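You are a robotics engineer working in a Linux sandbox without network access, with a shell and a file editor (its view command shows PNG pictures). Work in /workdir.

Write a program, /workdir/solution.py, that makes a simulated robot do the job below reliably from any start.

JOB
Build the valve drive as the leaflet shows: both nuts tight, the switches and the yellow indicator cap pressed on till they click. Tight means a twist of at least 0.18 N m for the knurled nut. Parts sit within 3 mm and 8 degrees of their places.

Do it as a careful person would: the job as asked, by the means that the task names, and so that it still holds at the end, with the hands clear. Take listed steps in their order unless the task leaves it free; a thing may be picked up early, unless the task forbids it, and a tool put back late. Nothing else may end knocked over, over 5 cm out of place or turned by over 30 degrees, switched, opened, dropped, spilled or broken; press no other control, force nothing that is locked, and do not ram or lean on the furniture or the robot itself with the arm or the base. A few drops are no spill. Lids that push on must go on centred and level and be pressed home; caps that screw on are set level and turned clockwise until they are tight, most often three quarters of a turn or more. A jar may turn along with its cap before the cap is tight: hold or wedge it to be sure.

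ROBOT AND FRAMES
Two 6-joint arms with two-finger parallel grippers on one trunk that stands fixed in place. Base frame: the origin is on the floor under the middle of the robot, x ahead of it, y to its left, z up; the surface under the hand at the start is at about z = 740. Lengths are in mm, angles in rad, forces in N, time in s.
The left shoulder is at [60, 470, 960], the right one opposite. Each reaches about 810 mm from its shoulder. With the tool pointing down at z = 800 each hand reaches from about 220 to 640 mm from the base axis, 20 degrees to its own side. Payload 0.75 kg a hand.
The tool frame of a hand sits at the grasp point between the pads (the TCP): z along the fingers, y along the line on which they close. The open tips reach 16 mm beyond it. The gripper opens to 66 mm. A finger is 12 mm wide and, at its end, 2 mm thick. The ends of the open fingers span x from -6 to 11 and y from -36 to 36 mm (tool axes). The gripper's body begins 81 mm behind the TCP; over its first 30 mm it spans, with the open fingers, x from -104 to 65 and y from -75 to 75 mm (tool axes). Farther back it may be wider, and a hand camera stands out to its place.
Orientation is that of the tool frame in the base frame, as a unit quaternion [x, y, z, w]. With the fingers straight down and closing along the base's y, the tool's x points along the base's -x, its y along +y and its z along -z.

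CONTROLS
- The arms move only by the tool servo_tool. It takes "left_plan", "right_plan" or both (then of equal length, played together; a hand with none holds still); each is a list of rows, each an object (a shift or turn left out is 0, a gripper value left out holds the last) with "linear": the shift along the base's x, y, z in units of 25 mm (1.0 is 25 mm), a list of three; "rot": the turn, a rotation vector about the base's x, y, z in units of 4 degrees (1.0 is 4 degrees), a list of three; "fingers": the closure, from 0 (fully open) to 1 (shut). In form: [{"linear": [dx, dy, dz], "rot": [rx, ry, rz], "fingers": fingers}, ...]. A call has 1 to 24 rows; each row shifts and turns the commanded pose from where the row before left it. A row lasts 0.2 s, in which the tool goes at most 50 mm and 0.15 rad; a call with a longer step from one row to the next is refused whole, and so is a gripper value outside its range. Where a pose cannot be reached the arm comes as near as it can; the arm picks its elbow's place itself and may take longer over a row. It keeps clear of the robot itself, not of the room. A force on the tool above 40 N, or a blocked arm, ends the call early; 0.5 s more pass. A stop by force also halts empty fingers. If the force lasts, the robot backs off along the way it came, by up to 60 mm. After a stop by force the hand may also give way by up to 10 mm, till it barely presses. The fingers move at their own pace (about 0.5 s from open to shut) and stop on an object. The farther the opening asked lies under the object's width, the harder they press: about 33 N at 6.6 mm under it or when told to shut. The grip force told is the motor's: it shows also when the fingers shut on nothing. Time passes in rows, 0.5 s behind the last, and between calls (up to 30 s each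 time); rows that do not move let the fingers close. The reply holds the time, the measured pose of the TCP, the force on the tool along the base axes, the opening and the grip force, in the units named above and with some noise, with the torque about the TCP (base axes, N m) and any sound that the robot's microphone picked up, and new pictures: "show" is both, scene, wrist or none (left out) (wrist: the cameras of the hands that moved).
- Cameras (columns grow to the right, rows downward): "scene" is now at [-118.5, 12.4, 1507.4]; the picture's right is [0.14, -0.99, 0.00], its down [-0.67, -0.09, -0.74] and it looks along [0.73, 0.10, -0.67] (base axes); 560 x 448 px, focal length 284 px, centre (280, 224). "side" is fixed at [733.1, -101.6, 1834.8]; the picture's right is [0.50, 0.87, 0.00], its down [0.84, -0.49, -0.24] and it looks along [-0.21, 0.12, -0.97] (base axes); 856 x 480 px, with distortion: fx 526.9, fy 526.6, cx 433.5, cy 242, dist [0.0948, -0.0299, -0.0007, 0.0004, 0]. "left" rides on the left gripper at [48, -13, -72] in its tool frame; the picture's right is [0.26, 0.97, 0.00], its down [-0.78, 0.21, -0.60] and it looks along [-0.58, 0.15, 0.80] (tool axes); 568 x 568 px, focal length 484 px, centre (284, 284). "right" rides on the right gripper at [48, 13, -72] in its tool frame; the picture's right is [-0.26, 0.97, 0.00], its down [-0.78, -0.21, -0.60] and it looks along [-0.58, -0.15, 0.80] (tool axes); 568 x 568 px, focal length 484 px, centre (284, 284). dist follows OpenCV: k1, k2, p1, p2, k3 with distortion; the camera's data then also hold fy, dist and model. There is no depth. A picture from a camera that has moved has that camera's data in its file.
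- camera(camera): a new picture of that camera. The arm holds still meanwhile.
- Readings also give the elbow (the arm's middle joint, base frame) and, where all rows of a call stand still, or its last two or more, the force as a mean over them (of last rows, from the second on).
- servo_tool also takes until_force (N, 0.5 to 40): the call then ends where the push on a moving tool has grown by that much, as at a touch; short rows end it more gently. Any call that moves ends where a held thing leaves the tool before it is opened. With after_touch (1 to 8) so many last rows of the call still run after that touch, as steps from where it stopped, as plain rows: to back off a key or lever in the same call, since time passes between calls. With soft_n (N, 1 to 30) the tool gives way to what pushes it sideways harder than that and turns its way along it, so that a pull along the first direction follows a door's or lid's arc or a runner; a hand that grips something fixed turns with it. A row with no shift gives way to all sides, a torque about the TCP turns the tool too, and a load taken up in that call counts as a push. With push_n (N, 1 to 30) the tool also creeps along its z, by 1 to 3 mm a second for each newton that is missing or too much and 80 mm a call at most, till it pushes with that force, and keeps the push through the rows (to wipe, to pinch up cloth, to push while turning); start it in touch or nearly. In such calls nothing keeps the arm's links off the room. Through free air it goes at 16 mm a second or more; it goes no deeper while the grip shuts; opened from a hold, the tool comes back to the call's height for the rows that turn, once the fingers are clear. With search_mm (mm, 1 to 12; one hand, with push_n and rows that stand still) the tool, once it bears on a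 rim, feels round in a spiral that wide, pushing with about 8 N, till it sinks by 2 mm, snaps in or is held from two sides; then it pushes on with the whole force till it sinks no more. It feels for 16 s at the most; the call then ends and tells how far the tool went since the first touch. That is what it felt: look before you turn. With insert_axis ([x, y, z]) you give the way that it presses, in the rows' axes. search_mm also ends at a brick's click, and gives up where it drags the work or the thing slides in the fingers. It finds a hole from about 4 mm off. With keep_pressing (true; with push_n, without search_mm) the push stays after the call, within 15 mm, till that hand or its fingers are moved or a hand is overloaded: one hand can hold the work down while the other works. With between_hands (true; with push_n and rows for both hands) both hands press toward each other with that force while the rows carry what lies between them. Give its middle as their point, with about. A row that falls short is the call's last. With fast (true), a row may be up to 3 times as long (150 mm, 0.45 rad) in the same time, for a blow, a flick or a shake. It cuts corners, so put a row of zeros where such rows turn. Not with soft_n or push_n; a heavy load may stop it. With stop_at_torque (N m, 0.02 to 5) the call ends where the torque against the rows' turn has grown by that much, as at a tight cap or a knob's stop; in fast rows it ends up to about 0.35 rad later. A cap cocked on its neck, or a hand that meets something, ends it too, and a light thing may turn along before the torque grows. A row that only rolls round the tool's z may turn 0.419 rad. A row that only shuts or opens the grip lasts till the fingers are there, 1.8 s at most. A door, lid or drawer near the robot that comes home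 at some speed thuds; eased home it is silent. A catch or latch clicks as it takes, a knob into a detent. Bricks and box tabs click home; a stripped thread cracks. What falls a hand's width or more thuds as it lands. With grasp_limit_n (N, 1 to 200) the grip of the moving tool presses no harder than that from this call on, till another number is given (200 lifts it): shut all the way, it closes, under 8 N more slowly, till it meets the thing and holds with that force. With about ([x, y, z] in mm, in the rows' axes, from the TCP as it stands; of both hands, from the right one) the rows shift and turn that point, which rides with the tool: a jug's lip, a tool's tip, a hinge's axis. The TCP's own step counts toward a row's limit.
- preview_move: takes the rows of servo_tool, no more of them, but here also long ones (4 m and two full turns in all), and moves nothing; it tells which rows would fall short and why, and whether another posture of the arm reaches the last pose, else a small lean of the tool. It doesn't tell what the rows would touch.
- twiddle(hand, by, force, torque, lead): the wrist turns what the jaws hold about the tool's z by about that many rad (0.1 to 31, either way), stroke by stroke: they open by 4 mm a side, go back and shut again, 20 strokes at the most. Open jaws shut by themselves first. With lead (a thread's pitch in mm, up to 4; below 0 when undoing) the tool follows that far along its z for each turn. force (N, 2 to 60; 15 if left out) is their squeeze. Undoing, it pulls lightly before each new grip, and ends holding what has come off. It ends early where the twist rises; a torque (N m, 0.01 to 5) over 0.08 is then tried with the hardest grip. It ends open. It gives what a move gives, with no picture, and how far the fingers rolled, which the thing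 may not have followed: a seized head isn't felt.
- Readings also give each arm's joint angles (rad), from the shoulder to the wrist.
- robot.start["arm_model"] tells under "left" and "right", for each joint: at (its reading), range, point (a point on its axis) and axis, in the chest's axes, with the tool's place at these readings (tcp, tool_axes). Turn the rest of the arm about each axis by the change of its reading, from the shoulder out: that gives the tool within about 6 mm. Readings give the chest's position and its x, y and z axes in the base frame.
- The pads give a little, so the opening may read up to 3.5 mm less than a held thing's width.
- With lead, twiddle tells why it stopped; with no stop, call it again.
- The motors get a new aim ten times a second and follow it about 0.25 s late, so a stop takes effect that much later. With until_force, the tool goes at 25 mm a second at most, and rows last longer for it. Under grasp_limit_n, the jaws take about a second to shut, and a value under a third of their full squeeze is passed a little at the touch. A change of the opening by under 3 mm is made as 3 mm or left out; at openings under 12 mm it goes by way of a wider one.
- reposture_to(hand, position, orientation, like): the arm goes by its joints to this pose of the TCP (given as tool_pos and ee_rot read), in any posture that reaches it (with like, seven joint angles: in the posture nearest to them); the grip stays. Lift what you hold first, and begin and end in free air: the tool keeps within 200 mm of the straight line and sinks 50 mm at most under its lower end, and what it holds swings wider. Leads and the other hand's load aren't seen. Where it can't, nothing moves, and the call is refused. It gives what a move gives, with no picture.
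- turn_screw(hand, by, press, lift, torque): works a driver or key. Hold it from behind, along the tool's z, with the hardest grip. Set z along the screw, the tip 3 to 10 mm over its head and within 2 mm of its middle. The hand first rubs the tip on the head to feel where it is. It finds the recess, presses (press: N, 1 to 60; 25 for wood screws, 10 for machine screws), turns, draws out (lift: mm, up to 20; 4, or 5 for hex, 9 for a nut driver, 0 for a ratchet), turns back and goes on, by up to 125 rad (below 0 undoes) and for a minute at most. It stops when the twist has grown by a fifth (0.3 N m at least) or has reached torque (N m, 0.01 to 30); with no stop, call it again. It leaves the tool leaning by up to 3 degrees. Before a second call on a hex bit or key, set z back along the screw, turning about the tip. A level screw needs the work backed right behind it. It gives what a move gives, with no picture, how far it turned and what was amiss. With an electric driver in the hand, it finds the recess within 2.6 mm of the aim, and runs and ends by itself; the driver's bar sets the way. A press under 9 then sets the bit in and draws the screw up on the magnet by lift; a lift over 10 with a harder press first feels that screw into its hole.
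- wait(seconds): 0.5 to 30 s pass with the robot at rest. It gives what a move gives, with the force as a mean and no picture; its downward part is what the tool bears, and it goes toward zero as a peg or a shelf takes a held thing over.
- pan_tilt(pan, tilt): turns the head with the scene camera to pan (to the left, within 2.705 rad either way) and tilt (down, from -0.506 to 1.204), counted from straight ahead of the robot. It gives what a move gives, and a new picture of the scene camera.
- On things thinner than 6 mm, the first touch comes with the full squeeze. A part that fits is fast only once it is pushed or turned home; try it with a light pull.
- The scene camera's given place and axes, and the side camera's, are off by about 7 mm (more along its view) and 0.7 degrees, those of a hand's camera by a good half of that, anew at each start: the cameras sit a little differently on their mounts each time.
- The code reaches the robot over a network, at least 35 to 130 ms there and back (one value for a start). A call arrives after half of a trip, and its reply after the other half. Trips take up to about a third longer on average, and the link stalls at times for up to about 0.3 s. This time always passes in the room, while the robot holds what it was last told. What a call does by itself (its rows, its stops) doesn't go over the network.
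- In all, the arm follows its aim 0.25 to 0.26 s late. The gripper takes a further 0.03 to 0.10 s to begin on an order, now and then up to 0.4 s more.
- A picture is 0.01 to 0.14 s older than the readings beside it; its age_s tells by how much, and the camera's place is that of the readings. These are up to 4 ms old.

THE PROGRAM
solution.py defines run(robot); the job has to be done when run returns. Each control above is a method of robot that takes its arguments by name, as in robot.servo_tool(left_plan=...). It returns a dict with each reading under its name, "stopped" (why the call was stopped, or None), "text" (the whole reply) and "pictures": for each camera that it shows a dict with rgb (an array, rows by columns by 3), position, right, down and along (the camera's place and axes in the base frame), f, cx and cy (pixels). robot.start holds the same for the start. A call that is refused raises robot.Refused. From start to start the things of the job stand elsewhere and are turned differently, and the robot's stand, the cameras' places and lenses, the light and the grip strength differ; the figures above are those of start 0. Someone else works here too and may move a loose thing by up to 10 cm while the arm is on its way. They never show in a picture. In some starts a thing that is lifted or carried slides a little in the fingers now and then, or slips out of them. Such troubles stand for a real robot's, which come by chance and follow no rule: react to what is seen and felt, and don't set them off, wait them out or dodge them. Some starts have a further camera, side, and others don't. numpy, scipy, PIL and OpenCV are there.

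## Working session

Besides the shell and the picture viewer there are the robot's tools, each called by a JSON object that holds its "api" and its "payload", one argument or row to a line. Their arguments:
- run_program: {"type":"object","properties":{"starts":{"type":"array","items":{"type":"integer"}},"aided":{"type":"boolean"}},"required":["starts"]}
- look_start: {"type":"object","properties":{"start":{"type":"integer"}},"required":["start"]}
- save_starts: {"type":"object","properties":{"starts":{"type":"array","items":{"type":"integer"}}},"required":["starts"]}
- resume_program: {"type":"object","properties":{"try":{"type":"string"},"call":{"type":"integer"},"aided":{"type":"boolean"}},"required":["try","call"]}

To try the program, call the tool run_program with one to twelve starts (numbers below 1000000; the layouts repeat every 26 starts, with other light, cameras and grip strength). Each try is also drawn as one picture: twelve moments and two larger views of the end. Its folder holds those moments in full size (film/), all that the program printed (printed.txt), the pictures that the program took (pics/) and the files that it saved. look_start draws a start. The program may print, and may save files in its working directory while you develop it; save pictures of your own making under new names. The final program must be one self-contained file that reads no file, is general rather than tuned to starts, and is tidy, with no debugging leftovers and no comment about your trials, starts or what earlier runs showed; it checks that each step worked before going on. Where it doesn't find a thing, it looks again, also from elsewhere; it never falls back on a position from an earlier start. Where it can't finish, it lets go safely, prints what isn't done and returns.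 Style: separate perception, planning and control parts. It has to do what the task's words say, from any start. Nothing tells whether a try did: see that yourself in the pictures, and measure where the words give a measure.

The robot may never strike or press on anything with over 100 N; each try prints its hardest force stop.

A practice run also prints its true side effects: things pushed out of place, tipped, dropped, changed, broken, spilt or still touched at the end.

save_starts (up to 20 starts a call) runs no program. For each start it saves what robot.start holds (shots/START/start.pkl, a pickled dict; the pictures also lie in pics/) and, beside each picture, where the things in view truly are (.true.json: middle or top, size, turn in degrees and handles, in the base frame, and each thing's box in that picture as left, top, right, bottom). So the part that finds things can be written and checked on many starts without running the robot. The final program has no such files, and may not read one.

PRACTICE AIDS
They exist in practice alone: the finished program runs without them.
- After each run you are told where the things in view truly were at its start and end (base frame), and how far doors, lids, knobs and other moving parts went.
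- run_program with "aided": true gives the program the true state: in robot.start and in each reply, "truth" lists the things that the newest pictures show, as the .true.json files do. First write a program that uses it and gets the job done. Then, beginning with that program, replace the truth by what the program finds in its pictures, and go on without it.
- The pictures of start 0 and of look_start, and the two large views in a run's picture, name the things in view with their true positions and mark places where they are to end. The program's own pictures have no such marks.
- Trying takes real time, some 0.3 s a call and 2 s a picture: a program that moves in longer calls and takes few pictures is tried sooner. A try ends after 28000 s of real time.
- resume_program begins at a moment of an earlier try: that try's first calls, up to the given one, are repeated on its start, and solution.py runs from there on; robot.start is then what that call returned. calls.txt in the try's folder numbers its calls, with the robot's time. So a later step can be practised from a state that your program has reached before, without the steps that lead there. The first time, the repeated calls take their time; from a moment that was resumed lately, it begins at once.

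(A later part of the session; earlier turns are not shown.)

```bash
cd /workdir; cat src/s40_finding.py src/s42_spotting.py src/s45_planning.py
```

```text
from s38_room import *  # LINK

# =====================================================================================
# Perception: finding the furniture of the job
# =====================================================================================


def trays_in_overview(picture):
    """Rough poses of the two blue trays in the scene camera's picture, by side."""
    grid = np.stack(np.meshgrid(np.arange(picture.width), np.arange(picture.height)), -1)
    points = picture.on_level(grid, BENCH_Z + 7)
    ahead = (np.abs(points[..., 0] - 540) < 330) & (np.abs(points[..., 1]) < 750)
    blueness = np.median(picture.colour[ahead & (np.abs(points[..., 0] - 560) < 120)], 0) - picture.colour
    blue = (ahead & (blueness[..., 2] + 0.5 * blueness[..., 1] > 0.2)).astype(np.uint8)
    count, labels, stats, _ = cv2.connectedComponentsWithStats(cv2.morphologyEx(blue, cv2.MORPH_CLOSE, np.ones((3, 3))))
    trays = []
    for label in 1 + np.argsort(-stats[1:, cv2.CC_STAT_AREA])[:2]:
        centre, sides, angle = cv2.minAreaRect(points[labels == label][:, :2].astype(np.float32))
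        if min(sides) > 120:
            trays.append(pose([*centre, BENCH_Z], rot_z(wrap(angle * DEG, np.pi / 2))))
    return dict(zip(HANDS, sorted(trays, key=lambda T: -T[1, 3]))) if len(trays) == 2 else {}


def leaflet_in_overview(picture, casting):
    """The leaflet's pose, corrected by where the same picture puts the casting."""
    yaw = heading(casting[:3, 0])
    seen = sweep(picture, casting_body(), casting[:3, 3], (54, 54), 3, [yaw], 2, 1)
    drift = casting[:3, 3] - seen[0][:3, 3] if seen else np.zeros(3)
    body, fits = leaflet_body(), []
    spread = picture.spread([8, 8, 4], np.array([1, 2, 2]) * DEG)
    for T in sweep(picture, body, casting[:3, 3] + [210, 0, 0], (140, 230), 7, np.arange(-30, 31, 2.5) * DEG, 2):
        expected = inv(picture.camera) @ T
        fits.append(refine(picture, body, expected, expected, spread, (4, 3)))
    best = max(fits, key=lambda fit: fit.agreement, default=None)
    return shifted(picture.camera @ best.pose, drift) if best and best.agreement > 0.55 else None


def casting_in(picture, centre, rng):
    """The best fit of the bare casting within 130 mm of a point."""
    body, spread, fits = casting_body(), picture.spread([7, 7, 9], 2.5 * DEG), []
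    for T in sweep(picture, body, centre, (130, 130), 6.5, np.arange(0, 180, 4) * DEG, 6):
        for turn in (0, np.pi):
            fits.append(locate(picture, body, inv(picture.camera) @ T @ pose(R=rot_z(turn)), spread, rng, 2))
    return max(fits, key=lambda fit: fit.agreement * min(fit.support, 250), default=Fit(None))
from s40_finding import *  # LINK

# =====================================================================================
# Perception: finding the loose parts by colour and outline
# =====================================================================================

# Hue and its tolerance (degrees), and the ranges of saturation and log brightness, against the bench's grey.
COLOURS = {"brass": (74, 5, (0.42, 0.74), (-1.2, 0.8)), "yellow": (81, 5, (0.64, 1.5), (-1.2, 0.8)),
           "orange": (54, 9, (0.36, 1.3), (-1.3, 0.8)), "red": (28, 10, (0.45, 1.4), (-1.5, 0.5)),
           "green": (174, 12, (0.27, 0.9), (-1.6, 0.5)), "teal": (209, 11, (0.14, 0.9), (-1.4, 0.4)),
           "beige": (73, 22, (0.07, 0.22), (-0.6, 0.8)), "white": (0, 400, (-1, 0.07), (-0.3, 0.9)),
           "black": (0, 400, (-1, 0.1), (-3.0, -0.55))}
FOUND, SURE = 0.58, 0.68             # agreements from which a fit counts, and needs no second look
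MAP_PITCH = 1.5          # mm per pixel of a rectified map
SWITCH_LIES = ([pose()] + [pose([0, 8, 5.7], rot_x(np.pi / 2)), pose([0, -8, 5.7], rot_x(-np.pi / 2))]
               + [pose(R=rot_z(turn)) @ pose([-8, 0, 13.75], rot_y(np.pi / 2)) for turn in (0, np.pi)])


def bench_grey(picture):
    colours = picture.colour[::4, ::4].reshape(-1, 3)
    colours = colours[(np.abs(colours[:, 1:]) < 0.14).all(1)]
    return np.median(colours[colours[:, 0] > np.percentile(colours[:, 0], 90) - 0.4], 0)


def likeness(colours, name):
    """How well colours, taken against the bench's grey, match a named one (0 to 1)."""
    hue, tolerance, saturations, brightnesses = COLOURS[name]

    def within(value, bounds, soft):
        return np.clip(np.minimum(value - bounds[0], bounds[1] - value) / soft + 0.5, 0, 1)
    off = wrap(np.arctan2(colours[..., 2], colours[..., 1]) / DEG - hue, 360)
    return (within(off, (-tolerance, tolerance), 4) * within(colours[..., 0], brightnesses, 0.2)
            * within(np.hypot(colours[..., 1], colours[..., 2]), saturations, 0.06)).astype(np.float32)


def colour_match(picture, kind, T):
    """How well the kind's coloured marks show at pose T (camera frame), going by the worst one in view."""
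    matches = []
    for name, points in kind.marks:
        points = points[~kind.body.hides(points, inv(T)[:3, 3], -0.4)]
        seen = apply(T, points)
        seen = seen[picture.shows(seen)]
        if len(seen) >= 3:
            colours = picture.sample(picture.colour, picture.project(seen)[None])[0] - picture.grey
            matches.append(float(likeness(colours, name).mean()))
    return min(matches, default=0.5)


def fit_part(picture, kind, expected, covariance, rng, keep=2):
    """A part's fit near its expected pose (camera frame); the agreement also reflects its colours."""
    fit = locate(picture, kind.body, expected, covariance, rng, keep)
    if kind in (MOTOR, *GEARS[1:], WHEEL):      # their teeth blur, but their colours are telling
        fit.agreement **= 0.5
    fit.agreement *= min(1.0, 0.25 + 1.25 * colour_match(picture, kind, fit.pose))
    return fit


class LevelMap:
    """The picture laid out flat on a level plane of the room."""

    def __init__(self, picture, z):
        self.picture, self.z = picture, z
        corners = picture.on_level([(u, v) for u in (0, picture.width) for v in (0, picture.height)], z)[:, :2]
        below = picture.camera[:2, 3]
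        self.low, high = np.maximum(corners.min(0), below - 450), np.minimum(corners.max(0), below + 450)
        xs, ys = (np.arange(a, b, MAP_PITCH) for a, b in zip(self.low, high))
        grid = np.stack(np.broadcast_arrays(xs[None], ys[:, None], z), -1)
        self.pixels = picture.project(apply(inv(picture.camera), grid)).astype(np.float32)

    def of(self, image):
        return cv2.remap(image, self.pixels[..., 0], self.pixels[..., 1], cv2.INTER_LINEAR)

    def point(self, column_row):
        return np.r_[self.low + MAP_PITCH * np.asarray(column_row, float), self.z]

    @staticmethod
    def ring_mean(image, inner, outer):
        span = np.arange(-int(outer / MAP_PITCH) - 1, int(outer / MAP_PITCH) + 2) * MAP_PITCH
        radius = np.hypot(span, span[:, None])
        kernel = ((radius >= inner) & (radius <= outer)).astype(np.float32)
        return cv2.filter2D(image, -1, kernel / kernel.sum(), borderType=cv2.BORDER_CONSTANT)


def open_bench(picture, room):
    """Mask of the pixels that show neither the fingers, the casting, the leaflet nor the far room."""
    coarse = np.stack(np.meshgrid(np.arange(2, picture.width, 4), np.arange(2, picture.height, 4)), -1)
    points = picture.on_level(coarse.reshape(-1, 2), BENCH_Z + 1)
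    free = picture.shows(apply(inv(picture.camera), points), 0) & (np.abs(points[:, 0] - 530) < 330)
    for thing in room.things():
        if thing.kind is None and thing not in room.trays.values():
            back = inv(thing.pose)
            free[free] = ~thing.body.hides(apply(back, points[free]), apply(back, picture.camera[:3, 3]), 2)
    return cv2.resize(free.reshape(coarse.shape[:2]).astype(np.float32), (picture.width, picture.height))


def face_centres(picture, kind, alike, count):
    """Points of the room at which the kind's round face stands out most."""
    height, radius, bore = kind.face
    flat = LevelMap(picture, BENCH_Z + 3 + height)
    slope = np.sqrt((picture.slope_u ** 2 + picture.slope_v ** 2).sum(-1))
    edges, alike = flat.of(slope / (slope + 1.5 * EDGE_CONTRAST)), flat.of(alike)
    merit = flat.ring_mean(alike, bore, radius)
    if kind.colour == "white":
        merit *= 1.5 * (flat.ring_mean(edges, radius, radius + 2) - flat.ring_mean(edges, radius + 5, radius + 8)
                        + flat.ring_mean(edges, 2, 7) / 2)
    else:
        merit -= 0.7 * flat.ring_mean(alike, kind.radius + 2, kind.radius + 6)
    if bore > 4:
        merit -= 0.25 * flat.ring_mean(alike, 0, bore - 2)
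    for _ in range(count):
        _, best, _, at = cv2.minMaxLoc(merit)
        if best < 0.3:
            break
        cv2.circle(merit, at, int(1.1 * kind.radius / MAP_PITCH), 0, -1)
        yield flat.point(at)


def weights_round(picture, image, centre, radii):
    """Angles round a point of the room, and the image's mean along each over these radii."""
    angles = np.arange(72) * 5 * DEG
    points = centre + np.asarray(radii)[:, None, None] * np.c_[np.cos(angles), np.sin(angles), 0 * angles]
    return angles, picture.sample(image, picture.project(apply(inv(picture.camera), points))).mean(0)


def plate_guesses(picture, alike):
    flat = LevelMap(picture, BENCH_Z + 18)
    label = cv2.morphologyEx((flat.of(alike) > 0.4).astype(np.uint8), cv2.MORPH_CLOSE, np.ones((5, 5)))
    for outline in cv2.findContours(label, cv2.RETR_EXTERNAL, cv2.CHAIN_APPROX_NONE)[0]:
        centre, sides, angle = cv2.minAreaRect(outline)
        if 38 < max(sides) * MAP_PITCH < 75 and 3 < min(sides) * MAP_PITCH < 12:
            yaw = (angle + 90 * (sides[1] > sides[0])) * DEG
            yield [pose(flat.point(centre), rot_z(yaw + turn)) @ pose([-np.mean(LABEL_X), -np.mean(LABEL_Y), -PLATE])
                   for turn in (0, np.pi)]


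def guesses(picture, room, kind, alike):
    """For each likely place of a part of this kind, the poses in which it may be lying there."""
    if kind is TOP_PLATE:
        yield from plate_guesses(picture, alike)
        return
    for centre in face_centres(picture, kind, alike, 4):
        centre = picture.on_level(picture.project(apply(inv(picture.camera), centre)), room.floor(centre) + kind.face[0])
        lies, yaw = [pose()], 0.0
        if kind in CAMS:
            angles, weights = weights_round(picture, alike, centre, (12.5, 13.5, 14.5))
            yaw = np.angle(weights ** 2 @ np.exp(1j * angles)) + np.pi / 2
        elif kind is CAP:
            angles, weights = weights_round(picture, alike, centre, (4, 6, 8))
            yaw = np.angle((1 - weights) @ np.exp(2j * angles)) / 2
        elif kind is SWITCH:
            angles, weights = weights_round(picture, alike, centre, (9, 11, 13, 15))
            lies, yaw = SWITCH_LIES, np.angle(weights @ np.exp(2j * angles)) / 2
        yield [pose(centre - kind.face[0] * Z, rot_z(yaw)) @ lie for lie in lies]


def may_be_propped(room, part):
    rim = apply(part.pose, part.corners)
    props = [thing for thing in room.things() if thing.kind in (None, TOP_PLATE) and thing is not part]
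    return any(thing.body.distance(apply(inv(thing.pose), rim)).min() < 2 for thing in props)


def levelled(part):
    """The part's pose, turned about its middle so that the face which is lowest lies flat."""
    axes = part.pose[:3, :3].T
    up = axes[np.argmax(np.abs(axes[:, 2]))]
    return turned(part.pose, shortest_turn(up * np.sign(up[2]), Z), part.middle)


def refit(picture, room, part, rng, shift=4.0, turn=5 * DEG):
    """Fit a loose part near where it is believed to be: lying flat, unless it fits clearly better tilted."""
    kind = part.kind
    yaw = turn if kind.copies else max(kind.yaw_period / 2.5, 0.01)

    def near(T, height, tilt):
        expected = inv(picture.camera) @ T
        spread = picture.spread([shift, shift, height], [tilt, tilt, yaw])
        return fit_part(picture, kind, expected, carried(spread, -expected[:3, 2] * kind.height / 2), rng)
    if kind is TOP_PLATE:
        return near(part.pose, 1 + shift, 0.7 * shift * DEG)
    fit = near(levelled(part), 2.5, 1.0 * DEG)
    if norm(gap(levelled(part), part.pose)[3:]) > 3 * DEG or may_be_propped(room, part):
        tilted = near(part.pose, 4, 12 * DEG)
        fit = tilted if tilted.agreement > fit.agreement + 0.04 else fit
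    return fit


def spot_parts(picture, room, kinds, rng):
    """Add the parts of these kinds that the picture shows to the room, or improve those known already."""
    free, colours = open_bench(picture, room), picture.colour - picture.grey
    for kind in kinds:
        for poses in guesses(picture, room, kind, likeness(colours, kind.colour) * free):
            shift, turn = (7, 3 * DEG) if kind is TOP_PLATE else (2.5, 12 * DEG)
            trials = [Thing(kind.body, T, kind) for T in poses]
            fit = max((refit(picture, room, trial, rng, shift, turn) for trial in trials), key=lambda fit: fit.agreement)
            whole = picture.shows(apply(fit.pose, trials[0].corners)).mean()
            if fit.agreement > FOUND and whole > 0.6:
                room.note(Thing(kind.body, picture.camera @ fit.pose, kind, fit.agreement * (0.5 + whole / 2)))
from s42_spotting import *  # LINK

# =====================================================================================
# Planning: grasps, chains of regrasps, routes and viewpoints
# =====================================================================================

PICK_GAP, RELEASE_GAP = 4.5, 3.0         # between a finger and the part
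LOOK_BACK = 42.0                         # from a grasp to the pose that looks at it
REGRASP = 3.0                            # cost of one more move, in units of strain


class Grasps:
    """All grasps of a kind of part: tool poses in its frame, by grasp and by symmetric copy."""

    def __init__(self, kind):
        count = kind.copies or 36
        copies = np.array([pose(R=rot_z(2 * np.pi * i / count)) for i in range(count)])
        leans = range(-100, 101, 5) if kind is SWITCH else range(-32, 57, 4)
        _, body_points = gripper_points("left", 0)
        rows = []
        for azimuths, width, points in kind.holds:
            for azimuth, lean, (rank, point) in itertools.product(azimuths, leans, enumerate(points)):
                R = tool_axes(azimuth * DEG, lean * DEG)
                T = pose(point + 5 * abs(np.sin(lean * DEG)) * Z - R @ TIP, R)
                if kind.body.distance(apply(T, body_points)).min() > 8:
                    rows.append((copies @ T, width, (lean / 35) ** 2 + 0.5 * rank))
        self.poses, self.widths, self.costs = map(np.array, zip(*rows))


grasps_of = functools.lru_cache(None)(Grasps)


def backed_off(tools, distance=LOOK_BACK):
    """Tool poses moved away from a part, half upward and half backward."""
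    way = Z - tools[..., :3, 2]
    tools = tools.copy()
    tools[..., :3, 3] += distance * way / np.maximum(np.linalg.norm(way, axis=-1, keepdims=True), 1e-6)
    return tools


def centred(in_hand, planned):
    """Where closing fingers bring a part: the grasp's errors across the fingers are squeezed out."""
    error = gap(in_hand, planned)
    centre = apply(in_hand, apply(inv(planned), TIP))
    T = turned(in_hand, -error[3:] * [1, 0, 1], centre)
    return shifted(T, -centre[1] * Y)


def spread_out(tools, points):
    return points @ np.swapaxes(tools[..., :3, :3], -1, -2) + tools[..., None, :3, 3]


class Transfer:
    """One hand takes the part with a grasp and sets it down, on its seat or on the bench."""

    def __init__(self, hand, width, grasp, goal, seated):
        self.hand, self.width, self.grasp, self.goal, self.seated = hand, width, grasp, goal, seated


class Planner:
    def __init__(self, room):
        self.room = room

    def strain(self, hand, tools):
        return strain(hand, tools, self.room.calibration.offsets(hand))

    def crowding(self, hand, tools, width, finger_gap, without):
        """Cost of how near the gripper comes to other things at each of these poses, shut and opened."""
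        fingers = np.vstack([gripper_points(hand, width + 2 * gap)[0][:60] for gap in (0, finger_gap)]
                            + [gripper_points(hand, width + 2 * finger_gap)[0][60:]])
        by_fingers = self.room.clearance(spread_out(tools, fingers), without).min(-1)
        by_body = self.room.clearance(spread_out(tools, gripper_points(hand, width)[1]), without).min(-1)
        cost = (np.maximum(5 - by_fingers, 0) / 2.2) ** 2 + (np.maximum(18 - by_body, 0) / 7) ** 2
        return np.where((by_fingers > 0.6) & (by_body > 6), cost, np.inf)

    def efforts(self, hand, part, T, finger_gap=None):
        """Cost of each grasp on the part at pose T; without a finger gap, other things are ignored."""
        grasps = grasps_of(part.kind)
        tools = T @ grasps.poses
        cost = self.strain(hand, tools) + 0.3 * self.strain(hand, backed_off(tools))
        lowest = spread_out(tools, np.array([(64, 0, -71), (-108, 0, -99), (34, 75, -80), (34, -75, -80)]))
        lowest = lowest[..., 2].min(-1) - BENCH_Z - TRAY_FLOOR
        tips = spread_out(tools, TIP + np.array([(-5, 0, 0), (5, 0, 0)]))[..., 2].min(-1)
        cost += (np.maximum(20 - lowest, 0) / 8) ** 2
        cost[(lowest < 7) | (tips < self.room.floor(T[:3, 3]) + 0.5) | (tools[..., 2, 2] > -0.45)] = np.inf
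        if finger_gap is not None:
            for width in np.unique(grasps.widths):
                chosen = np.isfinite(cost) & (grasps.widths == width)[:, None]
                cost[chosen] += self.crowding(hand, tools[chosen], width, finger_gap, part)
        return cost

    def resting_poses(self, part):
        """Poses in which the part could be set down among the trays and the casting; the plate may span rims."""
        room, kind, spans = self.room, part.kind, part.kind is TOP_PLATE
        known = [*room.trays.values(), Thing(room.assembly, room.calibration.casting())]
        outline = ConvexHull(np.vstack([apply(thing.pose, thing.corners)[:, :2] for thing in known]))

        def beyond(points):
            return (points[..., :2] @ outline.equations[:, :2].T + outline.equations[:, 2]).max(-1)

        def free(points):
            if not spans:
                return room.clearance(points, part)
            lifted = points + (BENCH_Z + TRAY_RIM + 9 - points[..., 2:]) * Z
            return np.minimum(room.clearance(points, part, *room.trays.values()), 3.3 * room.clearance(lifted, part) - 12)
        grid = lattice(*(np.arange(a, b, 14) for a, b in zip(outline.min_bound, outline.max_bound)), [BENCH_Z])
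        grid = grid[beyond(grid) < -6]
        room_left = free(np.stack([grid + z * Z for z in (7, 20, 35)])).min(0)
        reach = np.array([np.linalg.norm(grid[:, :2] - SHOULDER[hand][:2], axis=1) for hand in HANDS])
        merit = room_left - np.maximum(reach.max(0) - 600, 0) / 10 - np.maximum(reach.min(0) - 480, 0) / 10
        merit[room_left < min(kind.radius + 7, 15 if spans else FAR)] = -np.inf
        faces = SWITCH_LIES[:2] if kind is SWITCH else [pose()]
        yaws = np.arange(0, 2 * np.pi, np.pi / 6) if kind.copies else [0.0]
        footprint = lattice(np.linspace(-110, 110, 23), (-26, -13, 0, 13, 26), [0]) if spans else part.corners
        poses = []
        while len(poses) < 12 * len(yaws) * len(faces) and np.isfinite(merit.max()):
            spot = grid[np.argmax(merit)]
            merit[np.linalg.norm(grid - spot, axis=1) < 55] = -np.inf
            candidates = np.array([pose(spot, rot_z(yaw)) @ face for yaw in yaws for face in faces])
            for T in candidates:
                T[2, 3] += room.support(apply(T, footprint)) - BENCH_Z
            points = spread_out(candidates, footprint)
            poses += list(candidates[(beyond(points).max(1) < 70) & (free(points).min(-1) > 7)])
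        return poses

    def transfer(self, part, seat, hands=HANDS, direct=True):
        """The first move of the cheapest chain that brings the part to its seat, or None."""
        poses, exact = [part.pose, seat], {}
        best = self._chain(part, poses, hands, exact, direct)
        if best is None or best[0] > 2 * REGRASP:
            poses += self.resting_poses(part)
            best = self._chain(part, poses, hands, exact, direct)
        if best is None:
            return None
        _, (_, there, hand, index) = best
        grasps = grasps_of(part.kind)
        take, leave = (grasps.poses[index, np.argmin(exact[i, hand][index])] for i in (0, there))
        return Transfer(hand, grasps.widths[index], take, poses[there] @ leave @ inv(take), there == 1)

    def _chain(self, part, poses, hands, exact, direct):
        """Cheapest way of up to three moves from pose 0 to pose 1; collisions are tested only as needed."""
        costs = grasps_of(part.kind).costs
        table = np.array([[(exact[i, hand] if (i, hand) in exact else self.efforts(hand, part, T)).min(1)
                           for hand in hands] for i, T in enumerate(poses)], np.float32) + costs.astype(np.float32) / 2
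        table[1] += costs / 2
        table = table.reshape(len(poses), -1)
        moves = np.array([(table + row).min(1) for row in table]) + REGRASP
        while True:
            np.fill_diagonal(moves, np.inf)
            moves[0, 1] = moves[0, 1] if direct else np.inf
            onward = np.minimum(moves[:, 1], (moves + moves[:, 1]).min(1))
            onward[:2] = np.inf, 0
            first = int(np.argmin(moves[0] + onward))
            total = moves[0, first] + onward[first]
            if not np.isfinite(total):
                return None
            chain = [0, first]
            if first != 1:
                chain += [1] if moves[first, 1] <= onward[first] else [int(np.argmin(moves[first] + moves[:, 1])), 1]
            legs = [(a, b, *divmod(int(np.argmin(table[a] + table[b])), len(costs))) for a, b in zip(chain, chain[1:])]
            untested = {(i, h) for a, b, h, _ in legs for i in (a, b) if (i, hands[h]) not in exact}
            if not untested:
                a, b, h, index = legs[0]
                return total, (a, b, hands[h], index)
            for i, h in untested:
                exact[i, hands[h]] = self.efforts(hands[h], part, poses[i], RELEASE_GAP if i == 1 else PICK_GAP)
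                table[i, h * len(costs):(h + 1) * len(costs)] = exact[i, hands[h]].min(1) + costs / (1 + (i != 1))
                moves[i] = moves[:, i] = (table + table[i]).min(1) + REGRASP

    def can_grip(self, hand, tool, width, finger_gap, part):
        return bool(np.isfinite(self.strain(hand, tool) + self.crowding(hand, tool[None], width, finger_gap, part)[0]))

    def placement(self, hand, part, in_hand, width, goals, finger_gap):
        """Of these poses for a held part and their symmetric copies, the easiest one, or None."""
        copies = part.kind.copies or 72
        goals = np.array([goal @ pose(R=rot_z(2 * np.pi * i / copies)) for goal in goals for i in range(copies)])
        tools = goals @ inv(in_hand)
        cost = self.strain(hand, tools) + 0.3 * self.strain(hand, backed_off(tools))
        cost[tools[:, 2, 2] > -0.45] = np.inf
        easiest = [i for i in np.argsort(cost)[:150] if np.isfinite(cost[i])]
        if not easiest:
            return None
        cost = cost[easiest] + self.crowding(hand, tools[easiest], width, finger_gap, part)
        return goals[easiest[np.argmin(cost)]] if np.isfinite(cost.min()) else None

    def lookout(self, hand, tool, opening):
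        """A free pose behind a grasp from which to look at it, and the widest free opening there."""
        for distance, wide in itertools.product((LOOK_BACK, 58, 75), (FULL_OPENING, opening)):
            T = backed_off(tool, distance)
            skin = apply(T, np.vstack(gripper_points(hand, round(wide))))
            if np.isfinite(self.strain(hand, T)) and self.room.clearance(skin).min() > 9:
                return T, wide
        return backed_off(tool), opening

    def viewpoint(self, hand, target, distance, lean=-10 * DEG, turn=0.0, lowest=BENCH_Z + 90):
        """A free tool pose whose camera sees the target past the fingertips, as near as may be to the wish."""
        mount = nominal_mount(hand)[:3, 3]
        aim = mount + distance * unit(np.array([-0.41, -mount[1] / 110, 0.91]))
        wishes = sorted(itertools.product(range(9), (0, -1, 1, -2, 2, -3, 3)), key=lambda w: w[0] + 1.3 * abs(w[1]))
        axes = [tool_axes(bearing(hand, target) + turn + 0.3 * b, lean + 0.13 * a) for a, b in wishes]
        tools = np.array([pose(target - R @ aim, R) for R in axes])
        points = np.vstack(gripper_points(hand, FULL_OPENING))
        for T in tools[self.strain(hand, tools) < 0.8]:
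            skin = apply(T, points)
            if skin[:, 2].min() > lowest and self.room.clearance(skin).min() > 20:
                return T
        return None

    def route(self, hand, start, goal, points, without):
        """Joint angles of a way on which these points of the tool pass over everything, or None."""
        offsets = self.room.calibration.offsets(hand)

        def lowest_clearance(a, b):
            count = int(np.abs(b - a).max() / 0.03) + 2
            skin = spread_out(np.array([forward(hand, q + offsets) for q in np.linspace(a, b, count)]), points)
            return np.minimum(self.room.clearance(skin, without), skin[..., 2] - BENCH_Z - TRAY_FLOOR).min(1)

        def raised(q, height):
            T = forward(hand, q + offsets)
            wrist = wrist_of(hand, T)
            lift = (height - apply(T, TIP)[2]) / norm(wrist[:2])
            return inverse(hand, shifted(T, rot(unit(np.cross(wrist, Z)) * lift) @ wrist - wrist)) - offsets
        straight = lowest_clearance(start, goal)
        if straight.min() >= min(22, straight[0] - 1, straight[-1] - 1) and np.median(straight) >= 22:
            return [goal]
        top = max(apply(forward(hand, q + offsets), TIP)[2] for q in (start, goal))
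        for lift in (0, 20, 40, 65, 95, 130, 170):
            a, b = raised(start, top + lift), raised(goal, top + lift)
            if lowest_clearance(a, b).min() >= 22:
                return [a, b, goal]
        return None
```

```bash
cd /workdir; cat src/s50_arm.py src/s55_eyes.py
```

```text
from s45_planning import *  # LINK

# =====================================================================================
# Control: one arm, moved in spite of its friction and sag
# =====================================================================================


class Setback(Exception):
    """A step did not go as planned and has to be taken up anew."""


class Missing(Setback):
    """A part is not where it was."""

    def __init__(self, kind, last_seen):
        super().__init__("the %s is not where it was" % kind.name)
        self.kind, self.last_seen = kind, last_seen


class Arm:
    """Turns true poses into servo rows, and learns how far each joint lags its command."""

    def __init__(self, robot, hand, planner):
        self.robot, self.hand, self.planner = robot, hand, planner
        self.room, self.calibration = planner.room, planner.room.calibration
        self.bias = np.zeros((2, 6))               # what lag_of misses, for falling and for rising angles
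        self.held, self.width = None, 0.0
        self.gripped = self.in_hand = None         # its pose in the tool frame, as gripped and as last seen
        self.take(robot.start)
        self.command, self.synced = forward(hand, self.joints), False

    def take(self, reply):
        hand = self.hand
        reading = pose(reply[hand + "_tool_pos"], Rotation.from_quat(reply[hand + "_ee_rot"]).as_matrix())
        self.joints = inverse(hand, reading)
        self.opening = float(reply[hand + "_gripper_width"])
        self.force = np.array(reply[hand + "_force"], float)
        self.torque = np.array(reply[hand + "_wrist_torque"], float)
        self.stopped, self.text = reply["stopped"], reply["text"]
        if self.stopped:
            self.command, self.synced = forward(hand, self.joints + self.lead(self.joints, 0)), False

    @property
    def tool(self):
        return self.calibration.tool(self.hand, self.joints)

    def joints_for(self, T):
        return inverse(self.hand, T) - self.calibration.offsets(self.hand)

    def sync(self):
        """Make the command known again after the robot has changed it. Only in free air."""
        goal = forward(self.hand, self.joints + self.lead(self.joints, 0))
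        try:
            self.take(self.robot.reposture_to(
                hand=self.hand, position=goal[:3, 3].tolist(),
                orientation=Rotation.from_matrix(goal[:3, :3]).as_quat().tolist(),
                like=np.insert(self.joints, 2, 0.0).tolist()))
        except self.robot.Refused:
            return
        if not self.stopped:
            self.command, self.synced = goal, True

    def play(self, commands, opening=None, **options):
        """Send one row for each commanded pose; False if the robot stopped early."""
        for first in range(0, len(commands), 24):
            rows = []
            for command in commands[first:first + 24]:
                step = gap(command, self.command)
                rows.append({"linear": (step[:3] / 25).tolist(), "rot": (step[3:] / (4 * DEG)).tolist()})
                self.command = command
            if opening is not None and first == 0:
                rows[0]["fingers"] = float(np.clip(1 - opening / FULL_OPENING, 0, 1))
            self.take(self.robot.servo_tool(**{self.hand + "_plan": rows}, **options))
            if self.stopped:
                return False
        return True

    def grip(self, opening, **options):
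        return self.play([self.command], opening, **options)

    def spaced(self, joint_path, stride):
        """Commanded poses along a path of commanded joint angles, at most a stride apart."""
        fine = [self.command]
        joint_path = [inverse(self.hand, self.command)] + list(joint_path)
        for a, b in zip(joint_path, joint_path[1:]):
            count = int(np.abs(b - a).max() / 0.02) + 1
            fine += [forward(self.hand, a + (b - a) * (i + 1) / count) for i in range(count)]
        steps = np.array([gap(b, a) for a, b in zip(fine, fine[1:])])
        way = np.r_[0, np.cumsum(np.maximum(np.linalg.norm(steps[:, :3], axis=1) / stride,
                                            np.linalg.norm(steps[:, 3:], axis=1) / 0.14) + 1e-9)]
        commands = []
        for mark in np.linspace(0, way[-1], int(way[-1]) + 2)[1:]:
            i = min(np.searchsorted(way, mark) - 1, len(steps) - 1)
            commands.append(nudged(fine[i], steps[i] * (mark - way[i]) / (way[i + 1] - way[i])))
        return commands

    def lead(self, joints, sense):
        """Command minus angle of joints that are moving in this sense (-1 to 1)."""
        sag, friction = lag_of(joints)
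        return sag + self.bias.mean(0) + sense * (friction + (self.bias[1] - self.bias[0]) / 2)

    def leaning(self):
        """In which sense the command is now drawing each joint, as a share of its friction."""
        sag, friction = lag_of(self.joints)
        return (inverse(self.hand, self.command) - self.joints - sag - self.bias.mean(0)) / friction

    def led(self, joint_path):
        """The commands that take the joints along the path, each led by its lag; and how each moved last."""
        resting = np.clip(self.leaning(), -0.8, 0.8)
        reached, commands, sense = self.joints.copy(), [], np.zeros(6)
        for joints in joint_path:
            sense = np.where(np.abs(joints - reached) > 1e-3, np.sign(joints - reached), sense)
            moving = (np.abs(joints - reached) > 1e-3) | ((joints - reached) * sense > 0)
            reached = np.where(moving, joints, reached)
            commands.append(reached + self.lead(reached, np.where(sense != 0, sense, resting)))
        return commands, sense

    def deflection(self, joints, force, point, torque=np.zeros(3)):
        """The joints' give when a point of the tool exerts this force and torque (N mm)."""
        T, J = forward(self.hand, joints + self.calibration.offsets(self.hand), True)
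        return J.T @ np.r_[force, np.cross(T[:3, :3] @ point, force) + torque] / STIFFNESS

    def follow(self, joint_path, stride=45.0, opening=None, learn=0.3, **options):
        """Move through joint angles, learning the lag from the error at the end (in free air only)."""
        before = self.joints
        commands, sense = self.led(joint_path)
        commands = self.spaced(commands, stride)
        last = gap(commands[-1], ([self.command] + commands)[-2])
        rest = int(np.searchsorted([5, 14, 25], max(norm(last[:3]), 200 * norm(last[3:]))))
        if not self.play(commands + commands[-1:] * rest, opening, **options):
            return False
        short = sense * (joint_path[-1] - self.joints) > 0
        slid = short | (sense * (self.joints - before) > 2e-3) | ((sense != 0) & (len(joint_path) > 1))
        surprise = inverse(self.hand, self.command) - self.joints - self.lead(self.joints, sense)
        shares = 0.65 + 0.35 * np.outer([-1, 1], sense)
        self.bias = 0.98 * self.bias + learn * shares * np.clip(surprise * slid, -0.008, 0.008)
        return True

    def push(self, force, point, at=None, rows=3, torque=np.zeros(3), **options):
        """Press a point of the tool against what it touches (at this tool pose), with a force in the room's axes."""
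        joints = self.joints if at is None else self.joints_for(at)
        give = self.deflection(joints, force, point, torque)
        goal = joints + give + self.lead(joints, np.clip(give / lag_of(joints)[1] * 3, -1, 1))
        commands = np.linspace(inverse(self.hand, self.command), goal, rows + 1)[1:]
        commands = [forward(self.hand, q) for q in commands]
        return self.play(commands + commands[-1:], **options)

    def straight(self, goal, start=None):
        """Joint angles along the straight way to a pose."""
        start = self.tool if start is None else start
        step = gap(goal, start)
        count = int(max(norm(step[:3]) / 8, norm(step[3:]) / 0.08)) + 1
        return [self.joints_for(nudged(start, step * (i + 1) / count)) for i in range(count)]

    def move(self, goal, stride=25.0, opening=None, **options):
        return self.follow(self.straight(goal), stride, opening, **options)

    def skin(self, opening):
        """Points on the gripper and on what it holds (tool frame)."""
        points = list(gripper_points(self.hand, round(opening)))
        if self.held:
            points.append(apply(self.in_hand, np.vstack([self.held.corners, self.held.body.points[::3]])))
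        return np.vstack(points)

    def travel(self, goal, opening=None):
        """Go to a pose over everything that is in the way."""
        if not self.synced:
            self.sync()
        skin = self.skin(max(self.opening, opening or 0))
        path = self.planner.route(self.hand, self.joints, self.joints_for(goal), skin, self.held)
        if path is None:
            raise Setback("no free way for the %s hand" % self.hand)
        if not self.follow(path, opening=opening):
            raise Setback("the %s hand was stopped on its way" % self.hand)

    def settle(self, goal, point=TIP, side=0.7, height=1.5, turn=1.0 * DEG, tries=4):
        """Bring a point of the tool onto its place under goal, by the joints that stick least."""
        scale = 1 / np.array([side, side, height, turn, turn, turn])
        for attempt in range(tries + 1):
            T, J = forward(self.hand, self.joints + self.calibration.offsets(self.hand), True)
            J[:3] -= skew(T[:3, :3] @ point) @ J[3:]
            error = np.r_[apply(goal, point) - apply(T, point), gap(goal, T)[3:]] * scale
            if max(norm(error[:2]), abs(error[2]), norm(error[3:])) < 1:
                return True
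            if attempt == tries:
                return False
            lead = self.leaning()
            options = []
            for used in ([0, 3, 4, 5], [0, 2, 3, 4, 5], [0, 1, 3, 4, 5], [0, 1, 2, 3, 4, 5]):
                A = J[:, used] * scale[:, None]
                change = np.zeros(6)
                change[used] = np.linalg.solve(A.T @ A + np.eye(len(used)) / 0.05 ** 2, A.T @ error)
                reversals = (change * lead < 0) @ [0, 0.9, 0.35, 0, 0, 0]
                options.append((norm(error - (J @ change) * scale) + reversals + 0.1 * len(used), change))
            if not self.follow([self.joints + min(options, key=lambda option: option[0])[1]], learn=0.3):
                return False

    def picture(self):
        """A new picture of this hand's camera, placed by the calibration."""
        picture = Picture(self.robot.camera(camera=self.hand)["pictures"][self.hand])
        self.joints = inverse(self.hand, picture.reading @ inv(nominal_mount(self.hand)))
        picture.hand, picture.joints = self.hand, self.joints
        self.calibration.drift(self.hand, self.joints)
        mount = self.calibration.mount(self.hand)
        picture.camera = self.tool @ mount
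        picture.blockers.append((finger_solids(self.opening), inv(mount), 0.6))
        return picture
from s50_arm import *  # LINK

# =====================================================================================
# Control: looking round
# =====================================================================================

SCAN_PATTERN = ((0, 0), (0, -120), (0, 120), (-95, 100), (-95, -100), (95, 0), (95, 130), (95, -130), (0, 240), (-170, 0))
PARKED = {hand: pose([300, -480 * SIDE[hand], 1010], tool_axes(0)) for hand in HANDS}


class Eyes:
    """Takes the hands' cameras to where they are needed and keeps the room up to date."""

    def __init__(self, robot, arms, planner):
        self.robot, self.arms, self.planner = robot, arms, planner
        self.room, self.calibration = planner.room, planner.room.calibration
        self.rng = np.random.default_rng(0)
        self.greys = {hand: [] for hand in HANDS}

    def use(self, hand):
        """This hand's arm, with the other one out of its way."""
        for other in self.arms.values():
            if other.hand != hand:
                self.park(other)
        return self.arms[hand]

    def park(self, arm):
        if norm(arm.tool[:3, 3] - PARKED[arm.hand][:3, 3]) > 60:
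            arm.travel(PARKED[arm.hand])

    def snap(self, arm):
        picture = arm.picture()
        if arm.held:
            arm.held.pose = arm.tool @ arm.in_hand
        greys = self.greys[arm.hand]
        if len(greys) < 5:
            greys.append(bench_grey(picture))
        picture.grey = np.median(greys, 0)
        return picture

    def around(self, picture, subject=None):
        """The picture with everything but the subject (by default the casting) known to be in front."""
        back = inv(picture.camera)
        others = [thing for thing in self.room.things()
                  if thing is not subject and (subject or thing.body is not self.room.assembly)]
        return picture.screened(picture.blockers + [(thing.body, back @ thing.pose, -0.4) for thing in others
                                                    if norm(thing.pose[:3, 3] - picture.camera[:3, 3]) < 450])

    def view(self, hand, target, distance, **wishes):
        """A picture of a point with open fingers, or None if the hand cannot get one."""
        T = self.planner.viewpoint(hand, np.asarray(target, float), distance, **wishes)
        if T is None:
            return None
        arm = self.use(hand)
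        arm.travel(T, FULL_OPENING)
        return self.snap(arm)

    def learn_fingers(self, picture):
        arm = self.arms[picture.hand]
        expected = inv(self.calibration.mount(arm.hand))
        spread = carried(spread_of(3.5, 0.35 * DEG), expected[:3, 3])
        fit = locate(picture.screened([]), fingers_body(arm.opening), expected, spread, self.rng)
        if fit.agreement > 0.55:
            self.calibration.saw_fingers(arm.hand, fit)
        return fit.agreement > 0.55

    def learn_casting(self, picture):
        """Fit the casting in a picture and correct the calibration by it."""
        expected, covariance = self.calibration.expect(picture.hand, picture.joints)
        fit = locate(self.around(picture), self.room.assembly, expected, 1.5 * covariance, self.rng)
        good = fit.agreement > 0.55 and fit.support > 40
        if good:
            self.calibration.saw_casting(picture.hand, picture.joints, fit)
            picture.camera = self.calibration.camera(picture.hand, picture.joints)
        return good

    def overview(self, attempt):
        pan, tilt = ((0.0, 0.75), (0.15, 0.68), (-0.15, 0.82))[attempt]
        return Picture(self.robot.pan_tilt(pan=pan, tilt=tilt)["pictures"]["scene"])

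    def find_casting(self, guess):
        for aside in (0, 110, -110):
            centre = guess + aside * Y
            for hand in sorted(HANDS, key=lambda hand: SIDE[hand] * centre[1]):
                picture = self.view(hand, centre, 330, lean=0.0, lowest=BENCH_Z + 150)
                fit = casting_in(picture, centre, self.rng) if picture else Fit(None)
                if fit.agreement > 0.65 and fit.support > 130:
                    self.calibration.set_casting(picture.camera @ fit.pose)
                    self.calibration.saw_casting(hand, picture.joints, fit)
                    self.room.casting_found = True
                    return hand
        raise Setback("the casting was not found")

    def calibrate(self, hand):
        """Look at the casting from several sides, which shows the zero errors of the joints."""
        centre, seen = self.calibration.casting()[:3, 3] + 40 * Z, 0
        for lean, turn, distance in ((0, 0, 300), (40, 25, 220), (15, -30, 220), (25, 0, 260), (10, 35, 260)):
            if seen < 3:
                picture = self.view(hand, centre, distance, lean=lean * DEG, turn=SIDE[hand] * turn * DEG,
                                    lowest=BENCH_Z + 125)
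                seen += bool(picture and self.learn_casting(picture))

    def learn_tray(self, picture, tray, shift):
        spread = picture.spread([shift, shift, 2.5], np.array([0.5, 0.5, shift / 3]) * DEG)
        fit = locate(self.around(picture, tray), tray.body, inv(picture.camera) @ tray.pose, spread, self.rng, 2)
        if fit.agreement > 0.6 and fit.support > 25:
            T = picture.camera @ fit.pose
            tray.pose, tray.quality = pose([*T[:2, 3], BENCH_Z], rot_z(heading(T[:3, 0]))), fit.agreement

    def survey(self):
        """Find the furniture of the job and calibrate both hands."""
        room = self.room
        for arm in self.arms.values():
            self.park(arm)
        for attempt in range(3):
            overview = self.overview(attempt)
            trays = trays_in_overview(overview)
            if trays:
                break
        else:
            raise Setback("the trays were not found")
        room.trays = {side: Thing(tray_body(side), pose(T[:3, 3])) for side, T in trays.items()}
        for arm in self.arms.values():
            if not self.learn_fingers(arm.picture()):
                picture = self.view(arm.hand, trays[arm.hand][:3, 3], 330, lowest=BENCH_Z + 150)
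                if not (picture and self.learn_fingers(picture)):
                    raise Setback("the %s camera does not show its fingers" % arm.hand)
        first = self.find_casting((trays["left"][:3, 3] + trays["right"][:3, 3]) / 2 - 20 * X)
        casting = self.calibration.casting()
        leaflet = leaflet_in_overview(overview, casting)
        room.leaflet = Thing(leaflet_body(), pose(casting[:3, 3] + 175 * X) if leaflet is None else leaflet)
        for hand in sorted(HANDS, key=lambda hand: hand != first):
            self.calibrate(hand)
            self.scan(hand, [kind for kind in KINDS if kind.side == hand], room.trays[hand].pose[:3, 3], 3, 6)

    def wanting(self, kinds):
        return [kind for kind in kinds
                if self.room.missing(kind) > 0 or any(part.quality < SURE for part in self.room.of_kind(kind))]

    def scan(self, side, kinds, centre, fewest, most, turn=0.0):
        """Look at the bench round a point till the parts of these kinds are found."""
        tray, taken = self.room.trays[side], 0
        for dx, dy in SCAN_PATTERN:
            if taken >= most or (taken >= fewest and not self.wanting(kinds)):
                break
            target = np.r_[centre[:2], BENCH_Z] + [dx, -SIDE[side] * dy, 0]
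            hand = min(HANDS, key=lambda hand: norm(target - SHOULDER[hand]) - 80 * (hand == side))
            picture = self.view(hand, target, 310, turn=turn)
            if picture:
                taken += 1
                self.learn_tray(picture, tray, 4 if tray.quality else 12)
                spot_parts(picture, self.room, kinds if taken <= fewest else self.wanting(kinds), self.rng)

    def find(self, kind, last_seen=None):
        """Look for a part: where it was last, then round its tray, the casting and the other tray."""
        room = self.room
        places = [(kind.side, room.trays[kind.side].pose[:3, 3], 10, 0.0),
                  (kind.side, self.calibration.casting()[:3, 3], 5, 0.0),
                  *((side, tray.pose[:3, 3], 5, 0.0) for side, tray in room.trays.items() if side != kind.side),
                  (kind.side, room.trays[kind.side].pose[:3, 3], 10, 35 * DEG * SIDE[kind.side])]
        if last_seen is not None:
            places.insert(0, (min(HANDS, key=lambda side: norm(room.trays[side].pose[:3, 3] - last_seen)), last_seen, 5, 0.0))
        wanted = len(room.of_kind(kind)) + 1
        for side, centre, most, turn in places:
            if len(room.of_kind(kind)) < wanted:
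                self.scan(side, [kind], centre, 1, most, turn)
        return len(room.of_kind(kind)) >= wanted

    def inspect(self, arm, part):
        """Take a close look at a loose part and its neighbours; False if it is not there."""
        room, picture = self.room, self.snap(arm)
        middle = part.middle
        for tray in room.trays.values():
            if norm(tray.pose[:3, 3] - middle) < 220:
                self.learn_tray(picture, tray, 3)
        for other in sorted(room.parts, key=lambda other: other is not part):
            if other is part or norm(other.middle - middle) < 80 + other.kind.radius:
                view = self.around(picture, other)
                whole = view.shows(apply(inv(picture.camera) @ other.pose, other.corners + 2 * Z)).mean()
                fit = refit(view, room, other, self.rng) if other is part or whole > 0.6 else None
                if fit and fit.agreement > FOUND:
                    other.pose, other.quality = picture.camera @ fit.pose, max(fit.agreement, other.quality)
                elif other is part or (fit and whole > 0.9 and fit.agreement < 0.35):
                    room.parts.remove(other)
        nearby = [kind for kind in KINDS if room.missing(kind) > 0]
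        spot_parts(picture, room, nearby, self.rng)
        return part in room.parts

    def check_hold(self, arm, picture):
        """Measure how the held part sits between the fingers; False if it is not seen there."""
        kind, mount = arm.held.kind, self.calibration.mount(arm.hand)
        view = picture.screened(picture.blockers[:1])
        best = None
        for start, scale in ((arm.gripped, 1.0), (arm.in_hand, 3.5)):
            spread = carried(spread_of(scale * np.array([1.2, 0.5, 1.2]), scale * np.array([1.0, 1.5, 1.2]) * DEG),
                             start[:3, 3] - TIP)
            spread[3:, 3:] += np.outer(start[:3, 2], start[:3, 2]) * (0 if kind.copies else kind.yaw_period / 2.5) ** 2
            fit = fit_part(view, kind, inv(mount) @ start, rotated(spread, mount[:3, :3].T), self.rng, 3)
            if best is None or fit.agreement > best.agreement + 0.07:
                best = fit
            if best.agreement > 0.8:
                break
        if best.agreement > 0.5:
            arm.in_hand = mount @ best.pose
            arm.held.pose = arm.tool @ arm.in_hand
            if norm(gap(arm.in_hand, arm.gripped) * [1, 1, 1, 40, 40, 40]) > 3:
                arm.gripped = arm.in_hand
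        return best.agreement > 0.5

    def seen_on_casting(self, arm, part, expected):
        """The pose in the casting's frame of a part that was left near the expected one, or None."""
        picture, kind = self.snap(arm), part.kind
        part.pose = self.calibration.casting() @ expected
        self.learn_casting(picture)
        part.pose = self.calibration.casting() @ expected
        view, fits = self.around(picture, part), []
        yaw = 4 * DEG if kind.copies else max(kind.yaw_period / 2.5, 0.01)
        for shift, height, tilt in ((0.5, 2.5, 0.6 * DEG), (3, 8, 6 * DEG)):
            spread = picture.spread([shift, shift, height], [tilt, tilt, yaw])
            fits.append(fit_part(view, kind, inv(picture.camera) @ part.pose, spread, self.rng, 3))
            if fits[0].agreement > 0.78:
                break
        fit = fits[-1] if fits[-1].agreement > fits[0].agreement + 0.07 else fits[0]
        if fit.agreement < 0.5:
            return None
        part.pose = picture.camera @ fit.pose
        return inv(self.calibration.casting()) @ part.pose
```

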